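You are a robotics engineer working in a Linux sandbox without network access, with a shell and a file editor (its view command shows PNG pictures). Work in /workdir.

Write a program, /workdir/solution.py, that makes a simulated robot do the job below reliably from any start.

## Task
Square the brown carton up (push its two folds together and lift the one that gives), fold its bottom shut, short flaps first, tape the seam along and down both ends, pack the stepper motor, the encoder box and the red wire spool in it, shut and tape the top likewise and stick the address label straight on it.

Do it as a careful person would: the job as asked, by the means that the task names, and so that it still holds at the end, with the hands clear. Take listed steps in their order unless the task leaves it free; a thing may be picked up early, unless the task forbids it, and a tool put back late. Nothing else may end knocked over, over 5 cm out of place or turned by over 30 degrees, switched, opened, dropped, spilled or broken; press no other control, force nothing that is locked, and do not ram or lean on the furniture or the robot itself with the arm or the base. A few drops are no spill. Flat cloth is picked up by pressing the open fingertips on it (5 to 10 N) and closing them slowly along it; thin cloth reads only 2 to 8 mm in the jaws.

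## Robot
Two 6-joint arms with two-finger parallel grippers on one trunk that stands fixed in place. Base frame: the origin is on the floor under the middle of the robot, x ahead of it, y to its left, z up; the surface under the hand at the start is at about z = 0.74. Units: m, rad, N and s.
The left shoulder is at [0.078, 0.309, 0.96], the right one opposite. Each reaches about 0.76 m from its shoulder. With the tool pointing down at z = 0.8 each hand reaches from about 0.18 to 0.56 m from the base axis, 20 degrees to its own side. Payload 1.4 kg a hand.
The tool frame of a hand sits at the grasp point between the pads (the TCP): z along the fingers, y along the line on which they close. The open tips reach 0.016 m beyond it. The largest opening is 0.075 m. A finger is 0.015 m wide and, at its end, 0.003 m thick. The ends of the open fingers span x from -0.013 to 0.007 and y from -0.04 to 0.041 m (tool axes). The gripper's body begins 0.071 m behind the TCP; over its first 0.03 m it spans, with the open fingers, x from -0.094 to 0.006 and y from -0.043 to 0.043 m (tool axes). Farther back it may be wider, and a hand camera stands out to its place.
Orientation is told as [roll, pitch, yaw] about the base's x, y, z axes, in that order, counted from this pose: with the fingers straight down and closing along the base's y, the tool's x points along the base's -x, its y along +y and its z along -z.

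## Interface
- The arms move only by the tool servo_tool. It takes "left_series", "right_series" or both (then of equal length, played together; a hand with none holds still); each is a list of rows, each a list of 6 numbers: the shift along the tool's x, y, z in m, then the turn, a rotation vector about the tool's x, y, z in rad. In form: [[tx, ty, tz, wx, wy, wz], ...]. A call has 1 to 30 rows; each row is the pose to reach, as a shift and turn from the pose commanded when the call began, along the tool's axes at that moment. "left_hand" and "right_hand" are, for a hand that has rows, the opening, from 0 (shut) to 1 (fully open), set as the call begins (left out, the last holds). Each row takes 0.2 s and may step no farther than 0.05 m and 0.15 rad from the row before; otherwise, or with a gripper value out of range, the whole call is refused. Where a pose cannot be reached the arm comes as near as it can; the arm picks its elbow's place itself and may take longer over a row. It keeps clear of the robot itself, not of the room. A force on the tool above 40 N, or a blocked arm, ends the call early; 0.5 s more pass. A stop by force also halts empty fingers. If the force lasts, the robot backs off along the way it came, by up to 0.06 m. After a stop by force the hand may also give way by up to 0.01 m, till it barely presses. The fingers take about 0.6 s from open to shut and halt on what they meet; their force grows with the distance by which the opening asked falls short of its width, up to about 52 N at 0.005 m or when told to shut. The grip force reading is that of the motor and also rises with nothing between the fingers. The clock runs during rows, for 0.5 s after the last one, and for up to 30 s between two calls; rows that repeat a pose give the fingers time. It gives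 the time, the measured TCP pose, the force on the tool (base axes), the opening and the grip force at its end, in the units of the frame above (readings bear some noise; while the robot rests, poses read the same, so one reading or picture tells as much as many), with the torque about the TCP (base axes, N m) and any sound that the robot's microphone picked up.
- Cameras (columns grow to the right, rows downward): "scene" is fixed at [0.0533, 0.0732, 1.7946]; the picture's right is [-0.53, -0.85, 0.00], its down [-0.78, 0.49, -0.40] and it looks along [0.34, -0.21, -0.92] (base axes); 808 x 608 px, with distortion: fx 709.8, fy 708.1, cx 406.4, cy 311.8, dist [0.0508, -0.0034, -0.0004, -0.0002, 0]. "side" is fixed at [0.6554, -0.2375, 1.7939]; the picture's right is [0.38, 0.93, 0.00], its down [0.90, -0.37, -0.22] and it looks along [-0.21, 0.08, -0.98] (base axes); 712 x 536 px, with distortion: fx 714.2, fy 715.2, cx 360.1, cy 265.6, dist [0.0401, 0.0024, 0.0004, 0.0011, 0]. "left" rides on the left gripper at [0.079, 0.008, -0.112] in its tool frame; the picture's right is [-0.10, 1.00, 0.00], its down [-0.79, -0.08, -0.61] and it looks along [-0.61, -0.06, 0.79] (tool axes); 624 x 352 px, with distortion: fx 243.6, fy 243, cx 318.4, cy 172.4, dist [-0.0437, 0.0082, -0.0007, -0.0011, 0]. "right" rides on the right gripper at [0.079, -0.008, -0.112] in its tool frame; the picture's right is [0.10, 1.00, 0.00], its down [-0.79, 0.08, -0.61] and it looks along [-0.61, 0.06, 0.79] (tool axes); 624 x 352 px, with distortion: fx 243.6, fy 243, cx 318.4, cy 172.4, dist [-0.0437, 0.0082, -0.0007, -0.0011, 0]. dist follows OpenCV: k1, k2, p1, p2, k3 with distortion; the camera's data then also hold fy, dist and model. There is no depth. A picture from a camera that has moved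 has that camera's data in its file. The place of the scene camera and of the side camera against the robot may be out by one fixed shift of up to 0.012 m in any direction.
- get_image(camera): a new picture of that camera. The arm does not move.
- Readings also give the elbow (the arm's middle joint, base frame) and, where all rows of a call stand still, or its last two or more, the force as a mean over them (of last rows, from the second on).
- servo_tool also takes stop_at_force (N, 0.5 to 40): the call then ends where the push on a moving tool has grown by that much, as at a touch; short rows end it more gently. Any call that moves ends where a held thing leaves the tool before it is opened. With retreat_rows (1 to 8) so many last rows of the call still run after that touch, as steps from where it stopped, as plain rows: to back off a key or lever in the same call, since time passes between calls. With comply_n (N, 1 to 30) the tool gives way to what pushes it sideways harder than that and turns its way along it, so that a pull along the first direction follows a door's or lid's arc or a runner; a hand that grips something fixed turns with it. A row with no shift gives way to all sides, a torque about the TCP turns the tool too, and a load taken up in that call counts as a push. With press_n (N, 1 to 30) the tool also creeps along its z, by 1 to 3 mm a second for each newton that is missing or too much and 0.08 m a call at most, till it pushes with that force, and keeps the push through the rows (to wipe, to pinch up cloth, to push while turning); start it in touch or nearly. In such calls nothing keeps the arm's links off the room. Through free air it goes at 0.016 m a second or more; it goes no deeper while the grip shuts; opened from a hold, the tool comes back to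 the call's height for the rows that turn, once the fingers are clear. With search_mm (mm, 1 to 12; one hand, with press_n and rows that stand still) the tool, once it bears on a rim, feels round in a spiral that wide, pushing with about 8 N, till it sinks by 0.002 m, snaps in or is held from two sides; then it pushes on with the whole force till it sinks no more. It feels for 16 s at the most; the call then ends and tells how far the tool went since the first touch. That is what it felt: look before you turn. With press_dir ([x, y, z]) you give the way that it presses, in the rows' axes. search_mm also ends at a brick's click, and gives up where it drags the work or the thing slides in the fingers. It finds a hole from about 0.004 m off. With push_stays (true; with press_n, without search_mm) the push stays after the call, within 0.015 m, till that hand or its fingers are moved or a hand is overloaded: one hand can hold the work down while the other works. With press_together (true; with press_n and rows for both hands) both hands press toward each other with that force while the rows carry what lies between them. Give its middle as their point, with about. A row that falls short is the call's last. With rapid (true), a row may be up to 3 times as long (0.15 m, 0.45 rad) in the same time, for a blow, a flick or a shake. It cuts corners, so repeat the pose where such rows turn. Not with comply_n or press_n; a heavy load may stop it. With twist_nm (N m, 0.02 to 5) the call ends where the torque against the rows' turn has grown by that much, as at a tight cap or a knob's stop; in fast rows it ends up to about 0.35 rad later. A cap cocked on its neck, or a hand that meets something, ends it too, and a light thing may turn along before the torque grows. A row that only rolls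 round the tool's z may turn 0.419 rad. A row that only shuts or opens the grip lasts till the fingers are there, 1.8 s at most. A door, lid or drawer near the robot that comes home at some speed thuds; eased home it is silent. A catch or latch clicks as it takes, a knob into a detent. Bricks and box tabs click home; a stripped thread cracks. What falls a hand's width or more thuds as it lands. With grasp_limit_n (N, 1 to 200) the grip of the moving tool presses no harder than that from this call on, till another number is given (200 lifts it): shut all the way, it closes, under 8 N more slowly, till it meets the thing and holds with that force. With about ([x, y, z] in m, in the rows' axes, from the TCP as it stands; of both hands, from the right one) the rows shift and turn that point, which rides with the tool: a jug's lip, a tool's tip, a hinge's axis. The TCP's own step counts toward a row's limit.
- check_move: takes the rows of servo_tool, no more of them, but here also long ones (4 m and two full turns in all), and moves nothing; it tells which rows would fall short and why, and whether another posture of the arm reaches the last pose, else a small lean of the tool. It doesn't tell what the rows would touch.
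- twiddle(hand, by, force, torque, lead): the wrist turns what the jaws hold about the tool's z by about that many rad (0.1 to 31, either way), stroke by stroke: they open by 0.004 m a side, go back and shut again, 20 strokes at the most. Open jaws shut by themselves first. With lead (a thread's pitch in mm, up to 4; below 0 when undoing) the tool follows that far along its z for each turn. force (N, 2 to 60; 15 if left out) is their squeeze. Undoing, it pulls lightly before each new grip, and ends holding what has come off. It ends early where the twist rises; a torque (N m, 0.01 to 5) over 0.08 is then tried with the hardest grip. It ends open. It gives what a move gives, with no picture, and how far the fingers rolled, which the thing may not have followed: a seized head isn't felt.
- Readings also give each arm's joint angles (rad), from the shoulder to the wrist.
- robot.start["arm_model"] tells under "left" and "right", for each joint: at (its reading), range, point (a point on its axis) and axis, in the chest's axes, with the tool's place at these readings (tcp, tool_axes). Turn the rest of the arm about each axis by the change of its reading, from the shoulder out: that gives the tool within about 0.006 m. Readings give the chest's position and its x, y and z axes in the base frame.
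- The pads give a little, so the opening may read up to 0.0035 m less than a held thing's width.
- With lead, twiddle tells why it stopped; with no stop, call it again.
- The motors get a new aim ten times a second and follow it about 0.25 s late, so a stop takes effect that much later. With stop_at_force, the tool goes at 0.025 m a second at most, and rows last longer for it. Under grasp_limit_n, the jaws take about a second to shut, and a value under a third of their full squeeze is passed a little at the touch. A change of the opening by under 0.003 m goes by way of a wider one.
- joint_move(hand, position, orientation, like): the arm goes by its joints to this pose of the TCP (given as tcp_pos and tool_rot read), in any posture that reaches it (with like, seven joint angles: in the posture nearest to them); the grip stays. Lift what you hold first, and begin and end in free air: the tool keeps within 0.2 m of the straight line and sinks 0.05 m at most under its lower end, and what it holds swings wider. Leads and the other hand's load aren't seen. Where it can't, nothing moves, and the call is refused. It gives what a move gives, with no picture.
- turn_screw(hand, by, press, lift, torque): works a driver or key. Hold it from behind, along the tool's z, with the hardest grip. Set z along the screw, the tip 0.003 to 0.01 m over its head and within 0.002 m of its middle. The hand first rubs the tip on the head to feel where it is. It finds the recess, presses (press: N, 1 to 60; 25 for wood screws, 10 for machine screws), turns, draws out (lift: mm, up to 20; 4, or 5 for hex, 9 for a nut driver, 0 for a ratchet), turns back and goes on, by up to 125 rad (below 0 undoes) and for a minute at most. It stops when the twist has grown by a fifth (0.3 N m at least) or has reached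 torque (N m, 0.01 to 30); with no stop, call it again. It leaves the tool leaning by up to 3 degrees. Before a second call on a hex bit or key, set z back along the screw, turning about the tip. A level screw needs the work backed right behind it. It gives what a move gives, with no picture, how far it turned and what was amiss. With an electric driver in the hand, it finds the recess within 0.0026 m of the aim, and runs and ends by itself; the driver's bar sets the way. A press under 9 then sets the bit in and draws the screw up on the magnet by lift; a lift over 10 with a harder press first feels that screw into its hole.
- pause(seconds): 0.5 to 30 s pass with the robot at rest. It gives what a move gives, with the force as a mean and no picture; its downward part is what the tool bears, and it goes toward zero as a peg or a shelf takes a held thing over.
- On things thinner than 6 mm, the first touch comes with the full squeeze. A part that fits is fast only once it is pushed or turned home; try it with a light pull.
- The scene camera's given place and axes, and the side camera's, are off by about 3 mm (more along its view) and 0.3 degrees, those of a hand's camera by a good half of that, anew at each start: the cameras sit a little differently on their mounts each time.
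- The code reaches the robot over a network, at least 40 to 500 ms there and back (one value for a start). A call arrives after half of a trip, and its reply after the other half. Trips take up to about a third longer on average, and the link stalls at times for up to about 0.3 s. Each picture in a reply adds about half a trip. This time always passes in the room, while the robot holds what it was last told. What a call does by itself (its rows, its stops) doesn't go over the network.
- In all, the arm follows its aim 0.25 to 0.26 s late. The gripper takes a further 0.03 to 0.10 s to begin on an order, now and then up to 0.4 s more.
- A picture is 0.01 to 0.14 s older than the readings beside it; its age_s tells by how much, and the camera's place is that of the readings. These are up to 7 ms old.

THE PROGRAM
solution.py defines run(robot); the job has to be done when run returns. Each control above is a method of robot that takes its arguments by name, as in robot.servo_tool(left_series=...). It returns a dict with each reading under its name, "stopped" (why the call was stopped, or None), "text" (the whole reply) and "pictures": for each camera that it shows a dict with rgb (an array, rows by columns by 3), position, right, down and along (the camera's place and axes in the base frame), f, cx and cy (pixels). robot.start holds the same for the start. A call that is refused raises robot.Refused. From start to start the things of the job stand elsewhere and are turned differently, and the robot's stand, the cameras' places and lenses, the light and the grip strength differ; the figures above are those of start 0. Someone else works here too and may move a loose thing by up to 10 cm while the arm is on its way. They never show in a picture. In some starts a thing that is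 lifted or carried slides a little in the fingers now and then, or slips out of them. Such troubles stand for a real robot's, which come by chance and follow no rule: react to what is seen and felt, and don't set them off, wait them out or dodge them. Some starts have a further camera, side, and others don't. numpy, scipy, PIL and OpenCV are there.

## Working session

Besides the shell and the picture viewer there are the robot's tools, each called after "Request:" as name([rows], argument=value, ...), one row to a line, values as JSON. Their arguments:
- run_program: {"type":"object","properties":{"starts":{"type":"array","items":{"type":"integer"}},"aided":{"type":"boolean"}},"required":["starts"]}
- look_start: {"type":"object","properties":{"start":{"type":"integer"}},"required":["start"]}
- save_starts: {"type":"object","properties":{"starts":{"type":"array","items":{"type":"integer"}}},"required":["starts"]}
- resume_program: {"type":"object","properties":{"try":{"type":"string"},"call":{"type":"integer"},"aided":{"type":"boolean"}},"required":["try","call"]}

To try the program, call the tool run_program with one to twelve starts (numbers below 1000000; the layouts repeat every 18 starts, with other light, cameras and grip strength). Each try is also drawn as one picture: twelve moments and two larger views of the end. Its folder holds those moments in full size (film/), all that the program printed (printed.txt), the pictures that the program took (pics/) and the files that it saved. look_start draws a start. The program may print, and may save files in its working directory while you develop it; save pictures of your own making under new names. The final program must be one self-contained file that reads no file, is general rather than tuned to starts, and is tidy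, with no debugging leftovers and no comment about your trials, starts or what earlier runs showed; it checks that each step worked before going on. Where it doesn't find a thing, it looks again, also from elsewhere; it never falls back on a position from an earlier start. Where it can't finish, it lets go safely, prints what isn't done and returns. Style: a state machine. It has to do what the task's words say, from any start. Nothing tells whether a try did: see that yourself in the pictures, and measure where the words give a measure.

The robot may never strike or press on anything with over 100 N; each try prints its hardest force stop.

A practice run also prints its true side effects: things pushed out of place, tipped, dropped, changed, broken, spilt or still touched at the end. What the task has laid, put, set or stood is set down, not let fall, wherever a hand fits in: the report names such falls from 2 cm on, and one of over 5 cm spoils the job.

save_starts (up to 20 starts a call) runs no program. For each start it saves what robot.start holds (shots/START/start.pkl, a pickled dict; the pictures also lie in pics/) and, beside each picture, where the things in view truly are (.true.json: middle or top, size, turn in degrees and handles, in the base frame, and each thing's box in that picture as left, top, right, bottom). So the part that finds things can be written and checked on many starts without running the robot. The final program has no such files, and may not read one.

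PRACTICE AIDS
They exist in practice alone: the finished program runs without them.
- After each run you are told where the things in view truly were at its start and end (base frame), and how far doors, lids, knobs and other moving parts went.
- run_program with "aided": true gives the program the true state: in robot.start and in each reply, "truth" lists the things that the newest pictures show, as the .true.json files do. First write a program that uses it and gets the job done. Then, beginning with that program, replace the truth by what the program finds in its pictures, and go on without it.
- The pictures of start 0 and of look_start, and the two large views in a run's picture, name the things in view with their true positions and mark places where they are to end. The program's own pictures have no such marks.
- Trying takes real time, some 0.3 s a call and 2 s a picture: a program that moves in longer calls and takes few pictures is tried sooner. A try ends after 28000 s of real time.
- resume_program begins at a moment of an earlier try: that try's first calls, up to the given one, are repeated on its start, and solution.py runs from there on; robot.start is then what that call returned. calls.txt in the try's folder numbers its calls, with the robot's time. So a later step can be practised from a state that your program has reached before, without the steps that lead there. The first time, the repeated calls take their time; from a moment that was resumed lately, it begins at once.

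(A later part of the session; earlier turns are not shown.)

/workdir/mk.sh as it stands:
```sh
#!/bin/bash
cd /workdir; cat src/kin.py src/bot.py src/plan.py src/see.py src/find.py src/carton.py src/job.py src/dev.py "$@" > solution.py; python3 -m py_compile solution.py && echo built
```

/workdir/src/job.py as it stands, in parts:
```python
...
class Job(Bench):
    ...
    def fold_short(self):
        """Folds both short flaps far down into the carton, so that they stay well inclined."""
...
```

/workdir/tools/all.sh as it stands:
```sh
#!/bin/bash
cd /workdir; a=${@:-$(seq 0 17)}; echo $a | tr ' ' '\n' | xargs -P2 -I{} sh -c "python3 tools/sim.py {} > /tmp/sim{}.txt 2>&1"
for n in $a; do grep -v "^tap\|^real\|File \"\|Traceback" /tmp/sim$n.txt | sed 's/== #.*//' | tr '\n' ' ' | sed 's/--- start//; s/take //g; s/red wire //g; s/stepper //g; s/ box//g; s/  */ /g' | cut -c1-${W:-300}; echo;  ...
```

```bash
cd /workdir && cat exp/a2.py && ./mk.sh exp/a2.py && wc -l src/*.py solution.py && (W=2500 timeout 500 tools/all.sh 0 | tail -30)
```

```text
def run(robot): harness(robot, Dev, main)
def main(j):
    j.drive('survey', None, 70)
built
   167 src/base0.py
   126 src/bot.py
    63 src/carton.py
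   114 src/dev.py
   195 src/find.py
   895 src/job.py
   209 src/kin.py
   121 src/plan.py
   248 src/see.py
  1974 solution.py
  4112 total
 0 stage () 0.33 0.31; left spool (-138 4 0) (70 4 0) 0.71; stage () 0.31 0.55; right encoder (152 7 -180) (-15 7 180) 0.73; left (-90 29 0) 1.00; right (75 19 0) 1.00; best (-90 35 -89) 1.00; best (0 0 0) 0.97; best (-90 54 -89) 0.68; carry (-76 68 32) 0.76 (71 72 42) 0.90; left (-75 59 0) 1.00; right (64 59 0) 1.00; pins (-81 62 0)0.78 (82 62 14)0.44 (82 62 89)0.46 0.92; far (10 59 0) (10 50 0) 1.00; carry (-82 77 -30) 0.86 (79 66 174) 0.85; gun () 1.00 6; beside (-100 59 -60) 1.00; gun () 1.00 6; carry (-48 56 18) 0.82 (79 66 -140) 0.92; carry (-68 77 62) 0.50 (90 55 -135) 0.84; stage () 0.61 0.71; left motor (-87 12 -71) (0 4 0) 0.60; right motor (0 52 0) (80 52 0) 0.61; right encoder (-15 48 0) (-70 48 0) 0.40; right spool (0 4 0) (90 4 0) 0.28; left (-75 59 0) 1.00; right (74 59 0) 0.88; pins (-82 62 0)0.78 (82 62 14)0.46 (82 62 89)0.61 1.13; far (0 59 -20) (0 50 -20) 1.00; carry (-75 65 -44) 0.91 (78 66 39) 1.00; gun () 1.00 0; beside (-100 59 -60) 0.96; gun () 1.00 6; label (-6 70 89) (180 70 89) 1.00; lay (-61 52 89) 1.00 1.00; rub (75 19 0) 1.00; 
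```

```bash
cd /workdir
cat src/job.py | sed -n 1,330p
```

```text
UNKNOWN = [box(frame([.65, -.2, .7]), .5, 1, .125), box(frame([.85, -.25, .9]), .3, .35, .11)]
# Postures (degrees) from which the hands' cameras cover the table.
SURVEY = {'right': [(29, 1, 91, 75, 34, -105), (6, 25, 100, 41, 54, -96), (-1, -18, 114, 74, 5, -25), (-51, 7, 125, 40, -63, 93)],
          'left': [(4, 13, 115, 47, 54, -97), (-21, 5, 86, 79, 11, 10), (-53, -3, 100, 62, -24, 95), (-48, 38, 60, 75, -44, 78)]}


class Bench:
    """What is known of the table, and the ways of moving over it and looking at it."""

    def __init__(self, robot):
        self.bot = Bot(robot)
        self.eyes = Eyes(self.bot)
        self.places, self.carton = {}, None
        self.front = self.left = None

    def limb(self, side, opening=None):
        held = self.bot.holding.get(side)
        return Limb(self.bot.arm[side], self.bot.opening(side) if opening is None else opening, load_of(*held) if held else NO_LOAD)

    def boxes(self, but=()):
        but = [*but, *(held.name for held in self.bot.holding.values())]
        boxes = [b for name, place in self.places.items() if name not in but for b in boxes_of(name, place)]
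        return boxes + (self.carton.boxes() if self.carton and CARTON not in but else [])

    def obstacles(self, side=None, but=()):
        """All that is in the way of one arm, or of both."""
        boxes = TRUNK + [TABLE_TOP] + (self.boxes(but) if self.places else UNKNOWN)
        return boxes + ([self.limb(OTHER[side]).body(self.bot.angles(OTHER[side]))] if side else [])

    def travel(self, side, goal, opening=None, but=(), speed=0.22):
        """Through free air to a pose."""
        bot = self.bot
        q, room = bot.arm[side].solve(goal)
        if room < -0.1:
            raise Trouble('a pose is out of reach')
        limb = self.limb(side, max(bot.opening(side), opening or 0))
        way = limb.route(bot.angles(side), bot.arm[side].within(q), self.obstacles(side, but))
        bot.swing({side: way}, speed, grips=None if opening is None else {side: opening})

    def park(self, *sides):
        for side in sides:
            spot = tip_at(V(.27, .5 * OUT[side], .98), tilted(rad(25) * OUT[side], rad(25)))
            if gap(self.bot.pose(side), spot)[0] > 0.04:
                self.travel(side, spot)

    def look(self, side, target, distances, slope=30, bearing=None):
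        """A picture of the target by this hand's camera, at about that slope to the vertical and towards that bearing."""
        bot = self.bot
        poses = np.concatenate([self.eyes.vantage(side, target, ANY_WAY, d) for d in distances])
        ray = target - (poses @ self.eyes.mount[side])[:, :3, 3]
        amiss = (np.arccos(-ray[:, 2] / np.linalg.norm(ray, axis=1)) - rad(slope)) ** 2
        if bearing is not None:
            amiss += 0.25 * wrap(np.arctan2(ray[:, 1], ray[:, 0]) - bearing) ** 2
        keep = np.argsort(amiss)[:len(amiss) // 3]
        q, mark = self.limb(side).rate(poses[keep], self.obstacles(side), False)
        far = 0.1 * ((q - bot.angles(side)) ** 2).sum(1)
        self.travel(side, poses[keep[np.argmin(6 * (1 - mark) ** 2 + 4 * amiss[keep] + far)]])
        return self.shoot(side)

    def shoot(self, camera):
        return self.eyes.shoot(camera)

    def overview(self):
        """Pictures of the whole table."""
        self.park('left')
        views = []
        for side in ('right', 'left'):
            for posture in SURVEY[side]:
                self.travel(side, self.bot.arm[side].pose(np.radians(posture)), 0.0)
                views.append(self.shoot(side))
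            if side == 'right':
                self.park(side)
                views += [self.shoot(camera) for camera in self.eyes.fixed]
        return views

    def free_cells(self, margin, but=()):
        """The cells of the map that lie on the table and this far from all things."""
        points = np.dstack([MAP, np.full(MAP.shape[:2], TABLE + 0.02)])
        inside = (MAP[..., 0] > self.front + margin) & (MAP[..., 1] < self.left - margin) & (MAP[..., 1] > self.places[GUN][1] - 0.12)
        inside &= (MAP - self.places[LEAFLET][:2]) @ level(self.places[LEAFLET][2])[:2] < 0.1
        return inside & (distances(points, [(T, half + 0.03 * EZ) for T, half in self.boxes(but)]) > margin)

    def locate(self, name, views):
        """Finds a thing in these views, at its place or near it; tells how far it was from there."""
        known = self.places[name]
        for view in views:
            view.hide(solids(self.carton.boxes()) if self.carton else [], 1)
        fit = self.eyes.fit(views, [model_of(name, known)], (20, 14, 10, 6, 4, 3))
        if fit.share < SURE:
            near = self.free_cells(0.0, [name]) & (np.linalg.norm(MAP - known[:2], axis=-1) < 0.15)
            yaws = [y for y in KINDS[name].yaws if name in ITEMS or abs(wrap(rad(y) - known[2], math.pi if name == FLAT else 2 * math.pi)) < 0.7]
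            place = search(views, KINDS[name].patches, yaws, near)[0]
            if name == FLAT:
                place[2] = known[2] + wrap(place[2] - known[2], math.pi)
            fit = max(fit, refine(self.eyes, name, views, place, (20, 14, 10, 6, 4, 3)), key=lambda f: f.share)
        self.trace(name, fit)
        if fit.share < LIKELY:
            return None
        self.eyes.learn(fit)
        self.places[name] = fit.numbers
        return norm(fit.numbers[:2] - known[:2])

    def sight(self, name, sides, distances):
        """Looks at a thing from near by; where it isn't found, from farther off and from elsewhere."""
        for slope, more in ((30, 0), (15, .1), (45, .06)):
            target = on_table(*self.places[name], .02)[:3, 3]
            moved = self.locate(name, [self.look(side, target, np.add(distances, more), slope) for side in sides])
            if moved is not None:
                return moved
        raise Trouble('the %s is not to be seen' % name)

    def examine(self, guesses=None, sides=SIDES, shear=0.04, folds=0.1):
        """Looks at the carton and keeps the one of these guesses that fits best, put right."""
        guesses = guesses or [self.carton]
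        spread = [.02, .02, .12, shear] + [folds] * 4
        for slope, bearing, more, enough in ((45, 60, 0, 0.7), (30, 90, .04, 0.66), (55, 30, .04, 0.58)):
            target = self.carton.pose()[:3, 3]
            views = [self.look(side, target, (.36 + more, .4 + more), slope, -OUT[side] * rad(bearing)) for side in sides]
            for shifts in ([(0, 0)], [(x, y) for x in (-.06, 0, .06) for y in (-.06, 0, .06)]):
                tried = [guess.changed(place=guess.numbers[:3] + [x, y, 0]) for guess in guesses for x, y in shifts]
                fit, guess = max(((self.eyes.fit(views, [g.model(spread)], (30, 20, 14, 10, 6, 4)), g) for g in tried), key=lambda pair: pair[0].share)
                if fit.share < enough:
                    fit = self.eyes.fit(views, [guess._replace(numbers=fit.numbers).model(spread)], (30, 20, 14, 10, 6, 4))
                self.trace(CARTON, fit)
                if fit.share >= enough:
                    self.eyes.learn(fit)
                    self.carton = guess._replace(numbers=fit.numbers)
                    return
        raise Trouble('the carton is not to be made out')

    def trace(self, name, fit):
        pass


SURE, LIKELY = 0.6, 0.4
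Held = namedtuple('Held', 'name grasp')
Goals = namedtuple('Goals', 'poses marks boxes height')
Grasp = namedtuple('Grasp', 'pose grasp goal mark')
WIDTH = {MOTOR: 0.042, ENCODER: 0.048, SPOOL: 0.05, GUN: 0.022}
# In the tape gun's frame: its roller, its centre of gravity, and the pose of the hand that works it.
ROLLER, GUN_CENTRE, GUN_WEIGHT = V(.141, -.0495, .029), V(.01, 0, .029), 4.2
GUN_GRASP = frame([-.06, -.017, .023], axes_zy(Ry(rad(-20)) @ -EZ, -EY))
# How far the roller's axis is from the inner face of the board that it rolls on.
RIDE = 0.012 + BOARD


@lru_cache(None)
def grasps(name):
    """Poses of the hand on a thing, in the thing's frame; for each the ways to come at it, somewhat askew; and their costs."""
    yaws = {ENCODER: (0, 180), MOTOR: range(0, 360, 90), SPOOL: range(0, 360, 10), GUN: (0,)}[name]
    askew = [(0, 0)] if name in (SPOOL, GUN) else [(twist, lean) for twist in (0, -10, 10, -20, 20) for lean in (0, -12, 12)]
    p = GUN_GRASP[:3, 3] if name == GUN else V(0, 0, 2 * KINDS[name].parts[0][1][2] - 0.01)
    found = [(frame(p, tilted(rad(yaw), rad(tilt))), [frame(p, Rz(rad(yaw + twist)) @ Rx(rad(lean)) @ tilted(0, rad(tilt))) for twist, lean in askew],
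              [0.005 * abs(twist) + 0.012 * abs(lean) + 0.004 * max(tilt - 32, 0) + 0.001 * max(-tilt, 0) for twist, lean in askew])
             for yaw in yaws for tilt in (-36, -32, -28, -24, -16, -8, -4, 0, 4, 8, 16, 24, 32, 40, 48, 52)]
    return [np.array(column) for column in zip(*found)]


def load_of(name, grasp):
    """A thing in the hand, as balls."""
    parts = KINDS[name].parts[name == LABEL:]
    return np.array([(*apply(inv(grasp) @ T, [x, 0, 0]), max(half[1:]) + 0.004) for T, half in parts for x in {half[1] - half[0], half[0] - half[1]}])


def gun_at(S, roller, lean):
    """The gun's pose with its roller at this point of the frame S, and its handle leaning so many degrees over the x axis."""
    R = Ry(rad(180 - lean)) @ Rx(-math.pi / 2)
    return S @ frame(roller - R @ ROLLER, R)


MOST_VISITS = {'make_room': 10, 'align': 12, 'raise_fold': 6, 'square_up': 8, 'stand_up': 7, 'fold_short': 8, 'fold_long': 8, 'pack': 18,
               'turn': 7, 'take_gun': 6}
AGAIN_FROM = {'raise_fold': 'align', 'fold_far': 'fold_long', 'tape': 'turn', 'return_gun': 'check_seam'}


class Job(Bench):
    """The state machine: each state is a method that does one step, checks it and names the next state."""

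    def __init__(self, robot):
        super().__init__(robot)
        self.visits = Counter()
        self.gun_home, self.packed, self.doubts = None, {}, []

    def work(self, state='survey'):
        while state:
            state = self.step(state)

    def step(self, state):
        """Runs one state and names the next; after trouble, that is the state from which to try again."""
        self.visits[state] += 1
        if self.visits[state] > MOST_VISITS.get(state, 4):
            self.give_up(state)
            return None
        try:
            return getattr(self, state)()
        except Trouble as why:
            print('%s: %s' % (state, why))
            self.recover()
            return AGAIN_FROM.get(state, state)

    def recover(self):
        """Draws the hands back, sets down what they still hold, and notes where a lost thing must have fallen."""
        bot = self.bot
        for _ in range(3):
            try:
                lost = {side: held for side, held in bot.holding.items() if held.name in WIDTH and bot.opening(side) < WIDTH[held.name] - 0.012}
                for side, (name, grasp) in lost.items():
                    T = bot.pose(side) @ inv(grasp)
                    self.places[name] = V(*T[:2, 3], heading(T[:3, 0]))
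                    del bot.holding[side]
                bot.move({s: [T, self.raised(s, shifted(T, -0.02 * T[:3, 2]), 0.05)] for s in SIDES for T in [bot.pose(s)]}, 0.12)
                for side, (name, _) in list(bot.holding.items()):
                    if name == GUN:
                        self.lay_gun()
                    elif name in ITEMS:
                        self.put(side, on_table(*self.places[name]))
                self.park(*SIDES)
                return
            except Trouble as why:
                print('drawing back: %s' % why)

    def give_up(self, state):
        self.recover()
        print('Not done: the job is left off at the step "%s".' % state.replace('_', ' '))

    def survey(self):
        self.places, self.front, self.left = take_stock(self.eyes, self.overview())
        self.gun_home = self.places[GUN]
        return 'make_room'

    def flat_spot(self):
        """Where the flat carton is opened: across the robot, next to the tape gun, and short of the feeder and the leaflet."""
        y = self.places[GUN][1] + 0.32
        beside = 1.4 * max(self.places[LABEL][1] - y - 0.32, 0)
        farthest = min(0.42, 0.66 + 0.85 * y, self.places[LEAFLET][0] - 0.17, self.places[LABEL][0] - 0.19 + beside)
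        return V(max(self.front + 0.125, farthest), y, math.pi / 2)

    def work_spot(self, yaw=90):
        return V(np.clip(0.43, self.front + 0.11, self.front + 0.21), -0.155, rad(yaw))

    def wanted_room(self):
        """How far each cell of the map lies outside the room that the work on the carton takes."""
        spot = self.work_spot()
        boxes = [box(on_table(*spot), 0.14, 0.13, 1)]
        if FLAT in self.places:
            start, goal = self.places[FLAT], self.flat_spot()
            goal[2] = start[2] + wrap(goal[2] - start[2])
            boxes += [box(on_table(*place), 0.195, TUBE + 0.005, 1) for place in np.linspace(start, goal, 7)]
            boxes.append(box(on_table(*goal) @ frame([0.25, 0, 0]), 0.06, 0.08, 1))
        return distances(np.dstack([MAP, np.full(MAP.shape[:2], TABLE)]), boxes)

    def make_room(self):
        room = self.wanted_room()
        spare = {name: room.flat[np.linalg.norm(MAP - self.places[name][:2], axis=-1).argmin()] for name in ITEMS}
        name = min(spare, key=spare.get)
        if spare[name] > 0.04:
            return 'align'
        self.set_aside(name)
        return 'make_room'

    def set_aside(self, name):
        """Puts an item on a free spot out of the carton's way, where the right hand can take it."""
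        reach = {side: np.linalg.norm(MAP - self.bot.arm[side].base[:2], axis=-1) for side in SIDES}
        room = self.wanted_room()
        cost = reach['right'] + 6 * np.maximum(0.06 - room, 0) + 3 * (room < 0.046) + 5 * (reach['left'] > 0.57) + 5 * (MAP[..., 0] < 0.23)
        cost += sum(weight * ~self.free_cells(margin, [name]) for margin, weight in ((0.03, 5), (0.042, 0.2), (0.055, 0.06), (0.07, 0.03)))
        places = []
        for _ in range(4):
            spot = MAP.reshape(-1, 2)[cost.argmin()]
            if not places or cost.min() < 3:
                places += [V(*spot, rad(yaw)) for yaw in range(0, {MOTOR: 90, ENCODER: 180, SPOOL: 1}[name], 15)]
            cost += np.linalg.norm(MAP - spot, axis=-1) < 0.035
        slots = self.slots(name)
        endings = self.endings('right', name, slots)
        marks = V(*[self.choose_grasp('right', name, place, endings, 1).mark for place in places])
        self.note('stage ()', marks.max(), endings[1].max())
        goals = np.array([on_table(*place) for place in places])
        self.shift(name, Goals(goals, np.minimum(marks + 0.7 - marks.max(), 0.7) * 2 - 0.7, self.obstacles(None, [name]), 0.06))

    def slots(self, name):
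        """Where in the carton an item may go: the first two at the ends, the last between them."""
        upright = self.carton if self.carton and self.carton.sealed else Carton(STANDING, True, np.r_[self.work_spot(), np.zeros(5)])
        floor, half = upright.floor(), KINDS[name].parts[0][1]
        inside = upright.boxes() + [box(floor @ P @ T, *size) for item, P in self.packed.items() for T, size in KINDS[item].parts]
        xs = {MOTOR: (0.07,), ENCODER: (-0.058,), SPOOL: (0, 0.01, 0.02, -0.01)}[name]
        yaws = (0,) if name == SPOOL else range(-40, 41, 10)
        goals = np.array([floor @ frame([x, y, 0], Rz(rad(yaw))) for x in xs for y in (0, -0.012, 0.012, -0.024, 0.024) for yaw in yaws])
        girth = drum(frame([0, 0, 0.025]), half[0], 0) if name == SPOOL else solid(frame([0, 0, 0.025]), *half[:2], 0)
        marks = V(*[distances(apply(goal, girth), inside).min() / 0.012 for goal in goals])
        return Goals(goals, marks, self.obstacles(None, [name, CARTON, FLAT]) + inside, WALL + FLAP + 0.025)

    def endings(self, side, name, goals):
        """For each grasp of the thing, the best of the goals and its mark."""
        limb, poses = self.limb(side, WIDTH[name] + 0.014), goals.poses[:, None] @ grasps(name)[0]
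        marks = np.minimum(limb.rate(poses, goals.boxes, False)[1], limb.rate(self.raised(side, poses, goals.height), [])[1])
        marks = np.minimum(marks.reshape(len(poses), -1), np.minimum(goals.marks, 0.7)[:, None]) + 0.01 * goals.marks[:, None]
        return goals.poses[marks.argmax(0)], marks.max(0)

    def choose_grasp(self, side, name, place, endings, ways=None):
        """The grasp with which the hand has most room, both in taking the thing from this place and in putting it down."""
        held, approach, cost = grasps(name)
        poses, cost = on_table(*place) @ approach[:, :ways], cost[:, :ways]
        q, first = self.limb(side, OPEN).rate(poses, self.obstacles(None, [name, FLAT][:1 + bool(ways)]), False)
        first = np.minimum(first, self.limb(side).rate(self.raised(side, poses, 0.07), [])[1])
        mark = np.minimum(first.reshape(cost.shape), endings[1][:, None]) - cost + 0.05 * np.minimum(first, 0.7).reshape(cost.shape)
        far = ((q - self.bot.angles(side)) ** 2).sum(1).reshape(cost.shape)
        best = np.unravel_index((mark - 0.008 * far).argmax(), mark.shape)
        return Grasp(poses[best], held[best[0]], endings[0][best[0]], mark[best])

    def shift(self, name, goals, least=-1.0):
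        """Brings a thing to one of the goals with the hand that is better placed for that; tells if one had room enough."""
        endings = {side: self.endings(side, name, goals) for side in SIDES}
        plans = {side: self.choose_grasp(side, name, self.places[name], endings[side]) for side in SIDES}
        side = max(SIDES, key=lambda s: plans[s].mark + 0.02 * OUT[s])
        if plans[side].mark < least * endings['right'][1].max() - 0.06:
            return False
        self.park(OTHER[side])
        self.find_from_above(side, name, plans[side].pose)
        plan = self.choose_grasp(side, name, self.places[name], endings[side])
        self.note('take', side, name, describe(plan.pose), describe(plan.goal @ plan.grasp), plan.mark)
        if plan.mark < min(plans[side].mark, 0.2) - 0.1:
            raise Trouble('the %s is no longer where the hand can take it' % name)
        self.take(side, name, plan.pose, plan.grasp)
        self.put(side, plan.goal, goals.height)
        if OUT[side] * self.bot.pose(side)[1, 3] < -0.03 and goals.height < WALL:
            self.park(side)
        return True
```

Request:
run_program(starts=[3,10,0], aided=true)

```text
start 3: the program crashed; ended at 222 s after 118 calls; force stops 0; side effects: none; picture: runs/039_start3/film.png
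truly, at the start (base frame, m): brown carton middle [0.387, -0.095, 0.742], turned -64.0 degrees; stepper motor middle [0.44, 0.177, 0.77], turned -176.0 degrees; brown carton inside top [0.351, -0.113, 0.823], turned -64.0 degrees; encoder box middle [0.278, 0.196, 0.762], turned -15.0 degrees; red wire spool middle [0.344, 0.103, 0.759], turned -45.0 degrees; address label middle [0.588, 0.142, 0.815], turned -115.0 degrees; brown carton left bottom flap middle [0.299, -0.105, 0.748], turned to 0.0 degrees (shut 90.0, open 0.0); brown carton front bottom flap middle [0.309, -0.133, 0.742], turned to 0.0 degrees (shut 90.0, open 0.0); brown carton left wall middle [0.373, -0.068, 0.748], turned to 2.0 degrees (shut 90.0, open 0.0); brown carton left top flap middle [0.447, -0.032, 0.748], turned to 0.0 degrees (shut 90.0, open 0.0); brown carton back bottom flap middle [0.38, -0.277, 0.751], turned to 0.0 degrees (shut 90.0, open 0.0); brown carton front top flap middle [0.464, -0.057, 0.742], turned to 0.0 degrees (shut 90.0, open 0.0); brown carton back wall middle [0.458, -0.238, 0.751], turned to 178.0 degrees (shut 90.0, open 0.0); brown carton right bottom flap middle [0.397, -0.302, 0.745], turned to -0.0 degrees (shut 90.0, open 0.0); brown carton right wall middle [0.471, -0.266, 0.745], turned to 2.0 degrees (shut 90.0, open 0.0); brown carton back top flap middle [0.535, -0.2, 0.751], turned to 0.0 degrees (shut 90.0, open 0.0)
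truly, at the end (base frame, m): brown carton middle [0.342, -0.152, 0.866], turned -90.0 degrees; stepper motor middle [0.441, 0.201, 0.77], turned 177.0 degrees; brown carton inside top [0.424, -0.152, 0.906], turned -90.0 degrees; encoder box middle [0.278, 0.196, 0.762], turned -15.0 degrees; red wire spool middle [0.28, 0.085, 0.759], turned -43.0 degrees; address label middle [0.588, 0.142, 0.815], turned -115.0 degrees; brown carton right wall middle [0.424, -0.267, 0.866], turned to 87.7 degrees (shut 90.0, open 0.0); brown carton left wall middle [0.424, -0.043, 0.866], turned to 87.7 degrees (shut 90.0, open 0.0); brown carton right top flap middle [0.424, -0.267, 0.784], turned to -0.0 degrees (shut 90.0, open 0.0); brown carton left top flap middle [0.424, -0.043, 0.784], turned to -0.0 degrees (shut 90.0, open 0.0); brown carton right bottom flap middle [0.424, -0.267, 0.949], turned to 0.0 degrees (shut 90.0, open 0.0); brown carton left bottom flap middle [0.424, -0.044, 0.949], turned to 1.3 degrees (shut 90.0, open 0.0); brown carton back wall middle [0.506, -0.158, 0.866], turned to 92.3 degrees (shut 90.0, open 0.0); brown carton back top flap middle [0.505, -0.158, 0.78], turned to 0.1 degrees (shut 90.0, open 0.0); brown carton back bottom flap middle [0.506, -0.158, 0.953], turned to 0.0 degrees (shut 90.0, open 0.0); red tape gun middle [0.444, -0.511, 0.769], turned 10.0 degrees
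truly, parts that move: brown carton left bottom flap turns from 90 (shut) to 0 (open) degrees: 0 at the start, 0 to 1.3 on the way, 1.3 at the end; brown carton front bottom flap turns from 90 (shut) to 0 (open) degrees: 0 at the start, 0 to 0.5 on the way, 0.5 at the end; brown carton left wall turns from 90 (shut) to 0 (open) degrees: 2 at the start, 2 to 132.6 on the way, 87.7 at the end; brown carton left top flap turns from 90 (shut) to 0 (open) degrees: 0 at the start, 0 to 0 on the way, -0 at the end; brown carton back bottom flap turns from 90 (shut) to 0 (open) degrees: 0 at the start, 0 to 0 on the way, 0 at the end; brown carton front top flap turns from 90 (shut) to 0 (open) degrees: 0 at the start, 0 to 0.6 on the way, 0.5 at the end; brown carton back wall turns from 90 (shut) to 0 (open) degrees: 178 at the start, 47.4 to 178 on the way, 92.3 at the end; brown carton right bottom flap turns from 90 (shut) to 0 (open) degrees: -0 at the start, -0 to 0.1 on the way, 0 at the end
FAILED
Traceback (most recent call last):
  File "solution.py", line 1972, in run
    def run(robot): harness(robot, Dev, main)
                    ~~~~~~~^^^^^^^^^^^^^^^^^^
  File "solution.py", line 1940, in harness
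    finally: mark('end'); print('real %.0f s, sim %.0f' % (time.time() - t0, b.now['t']))
             ~~~~^^^^^^^
  File "solution.py", line 1933, in mark
    rec.saves.append((rec.n, tag, pickle.dumps(({k: plain(v) for k, v in job.__dict__.items() if k not in ('bot', 'eyes', 'mark')}, (b.flaws, {k: tuple(v) for k, v in b.holding.items()}), b.sent, b.now if 'pictures' not in b.now else {k: v for k, v in b.now.items() if k != 'pictures'}, job.eyes.errors, job.eyes.doubt, job.eyes.cast))))
                                  ~~~~~~~~~~~~^^^^^^^^^^^^^^^^^^^^^^^^^^^^^^^^^^^^^^^^^^^^^^^^^^^^^^^^^^^^^^^^^^^^^^^^^^^^^^^^^^^^^^^^^^^^^^^^^^^^^^^^^^^^^^^^^^^^^^^^^^^^^^^^^^^^^^^^^^^^^^^^^^^^^^^^^^^^^^^^^^^^^^^^^^^^^^^^^^^^^^^^^^^^^^^^^^^^^^^^^^^^^^^^^^^^^^^^^^^^^^^^^^^^^^^^^^^^^^^^^^^^^^^^^^^^^^^^^^^^^^^^^^^^^^^^^^^^^^^^^^^^^^^^^
_pickle.PicklingError: Can't pickle <class '<run_path>.Carton'>: import of module '<run_path>' failed

start 10: the program ran to its end; ended at 279 s after 125 calls; force stops 2, the hardest at 40 N; side effects: none; picture: runs/039_start10/film.png
truly, at the start (base frame, m): brown carton middle [0.45, -0.11, 0.742], turned -90.0 degrees; stepper motor middle [0.615, 0.005, 0.77], turned -65.0 degrees; brown carton inside top [0.41, -0.11, 0.823], turned -90.0 degrees; encoder box middle [0.308, 0.22, 0.762], turned 65.0 degrees; red wire spool middle [0.505, 0.165, 0.759], turned 92.0 degrees; address label middle [0.575, 0.145, 0.815], turned -90.0 degrees; brown carton left bottom flap middle [0.368, -0.08, 0.748], turned to 0.0 degrees (shut 90.0, open 0.0); brown carton front bottom flap middle [0.364, -0.11, 0.742], turned to 0.0 degrees (shut 90.0, open 0.0); brown carton left wall middle [0.45, -0.08, 0.748], turned to 2.0 degrees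 (shut 90.0, open 0.0); brown carton back bottom flap middle [0.364, -0.27, 0.751], turned to 0.0 degrees (shut 90.0, open 0.0); brown carton right bottom flap middle [0.368, -0.3, 0.745], turned to -0.0 degrees (shut 90.0, open 0.0); brown carton back wall middle [0.45, -0.27, 0.751], turned to 178.0 degrees (shut 90.0, open 0.0); brown carton left top flap middle [0.532, -0.08, 0.748], turned to 0.0 degrees (shut 90.0, open 0.0); brown carton front top flap middle [0.536, -0.11, 0.742], turned to 0.0 degrees (shut 90.0, open 0.0); brown carton right wall middle [0.45, -0.3, 0.745], turned to 2.0 degrees (shut 90.0, open 0.0); brown carton back top flap middle [0.536, -0.27, 0.751], turned to 0.0 degrees (shut 90.0, open 0.0)
truly, at the end (base frame, m): brown carton middle [0.414, -0.03, 0.742], turned -105.0 degrees; stepper motor middle [0.403, 0.209, 0.77], turned -17.0 degrees; brown carton inside top [0.375, -0.02, 0.823], turned -105.0 degrees; encoder box middle [0.308, 0.22, 0.762], turned 65.0 degrees; red wire spool middle [0.505, 0.165, 0.759], turned 92.0 degrees; address label middle [0.575, 0.145, 0.815], turned -90.0 degrees; red tape gun middle [0.494, -0.511, 0.769], turned 10.0 degrees; brown carton right wall middle [0.379, -0.158, 0.821], turned to 75.1 degrees (shut 90.0, open 0.0); brown carton right bottom flap middle [0.299, -0.136, 0.82], turned to -0.0 degrees (shut 90.0, open 0.0); brown carton right top flap middle [0.458, -0.179, 0.82], turned to 0.0 degrees (shut 90.0, open 0.0)
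truly, parts that move: brown carton left bottom flap turns from 90 (shut) to 0 (open) degrees: 0 at the start, 0 to 17.3 on the way, 6.8 at the end; brown carton front bottom flap turns from 90 (shut) to 0 (open) degrees: 0 at the start, -0.3 to 1.1 on the way, 0.6 at the end; brown carton left wall turns from 90 (shut) to 0 (open) degrees: 2 at the start, 2 to 135 on the way, 95.4 at the end; brown carton back bottom flap turns from 90 (shut) to 0 (open) degrees: 0 at the start, -5.3 to 0.1 on the way, -0.9 at the end; brown carton right bottom flap turns from 90 (shut) to 0 (open) degrees: -0 at the start, -0 to -0 on the way, -0 at the end; brown carton back wall turns from 90 (shut) to 0 (open) degrees: 178 at the start, 45 to 178 on the way, 84.6 at the end; brown carton left top flap turns from 90 (shut) to 0 (open) degrees: 0 at the start, 0 to 0.2 on the way, 0.2 at the end; brown carton front top flap turns from 90 (shut) to 0 (open) degrees: 0 at the start, 0 to 1.3 on the way, 1.3 at the end

start 0: the program ran to its end; ended at 262 s after 133 calls; force stops 3, the hardest at 40 N; side effects: none; picture: runs/039_start0/film.png
truly, at the start (base frame, m): brown carton middle [0.403, -0.182, 0.742], turned -102.0 degrees; stepper motor middle [0.262, 0.188, 0.77], turned -16.0 degrees; brown carton inside top [0.364, -0.174, 0.823], turned -102.0 degrees; encoder box middle [0.319, 0.038, 0.762], turned -28.0 degrees; red wire spool middle [0.429, 0.018, 0.759], turned 152.0 degrees; address label middle [0.541, 0.103, 0.815], turned -97.0 degrees; brown carton left bottom flap middle [0.328, -0.135, 0.748], turned to 0.0 degrees (shut 90.0, open 0.0); brown carton front bottom flap middle [0.318, -0.164, 0.742], turned to 0.0 degrees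 (shut 90.0, open 0.0); brown carton left wall middle [0.409, -0.152, 0.748], turned to 2.0 degrees (shut 90.0, open 0.0); brown carton back bottom flap middle [0.286, -0.321, 0.751], turned to 0.0 degrees (shut 90.0, open 0.0); brown carton back wall middle [0.371, -0.338, 0.751], turned to 178.0 degrees (shut 90.0, open 0.0); brown carton left top flap middle [0.49, -0.169, 0.748], turned to 0.0 degrees (shut 90.0, open 0.0); brown carton front top flap middle [0.488, -0.199, 0.742], turned to 0.0 degrees (shut 90.0, open 0.0); brown carton back top flap middle [0.455, -0.356, 0.751], turned to 0.0 degrees (shut 90.0, open 0.0); label feeder middle [0.576, 0.099, 0.777], turned -97.0 degrees; carton leaflet middle [0.723, -0.229, 0.873], turned -79.0 degrees
truly, at the end (base frame, m): brown carton middle [0.37, -0.127, 0.742], turned -92.0 degrees; stepper motor middle [0.262, 0.188, 0.77], turned -16.0 degrees; brown carton inside top [0.331, -0.126, 0.823], turned -92.0 degrees; encoder box middle [0.422, 0.133, 0.762], turned -10.0 degrees; red wire spool middle [0.344, 0.166, 0.759], turned 152.0 degrees; address label middle [0.541, 0.103, 0.815], turned -97.0 degrees; brown carton right bottom flap middle [0.284, -0.267, 0.817], turned to -0.0 degrees (shut 90.0, open 0.0); brown carton right wall middle [0.366, -0.27, 0.817], turned to 67.3 degrees (shut 90.0, open 0.0); red tape gun middle [0.444, -0.561, 0.769], turned 10.0 degrees; brown carton back bottom flap middle [0.282, -0.186, 0.893], turned to -0.0 degrees (shut 90.0, open 0.0); brown carton right top flap middle [0.448, -0.272, 0.817], turned to -0.0 degrees (shut 90.0, open 0.0); brown carton back wall middle [0.368, -0.189, 0.893], turned to 112.7 degrees (shut 90.0, open 0.0); brown carton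 back top flap middle [0.455, -0.192, 0.893], turned to -0.0 degrees (shut 90.0, open 0.0); brown carton front bottom flap middle [0.284, -0.125, 0.743], turned to 1.2 degrees (shut 90.0, open 0.0)
truly, parts that move: brown carton left bottom flap turns from 90 (shut) to 0 (open) degrees: 0 at the start, 0 to 0 on the way, -0 at the end; brown carton front bottom flap turns from 90 (shut) to 0 (open) degrees: 0 at the start, 0 to 1.9 on the way, 1.2 at the end; brown carton left wall turns from 90 (shut) to 0 (open) degrees: 2 at the start, 2 to 130.8 on the way, 67.3 at the end; brown carton back bottom flap turns from 90 (shut) to 0 (open) degrees: 0 at the start, 0 to 0 on the way, -0 at the end; brown carton back wall turns from 90 (shut) to 0 (open) degrees: 178 at the start, 49.2 to 178 on the way, 112.7 at the end; brown carton left top flap turns from 90 (shut) to 0 (open) degrees: 0 at the start, 0 to 0 on the way, -0 at the end; brown carton front top flap turns from 90 (shut) to 0 (open) degrees: 0 at the start, 0 to 1.3 on the way, 1.1 at the end; brown carton back top flap turns from 90 (shut) to 0 (open) degrees: 0 at the start, 0 to 0 on the way, -0 at the end
```

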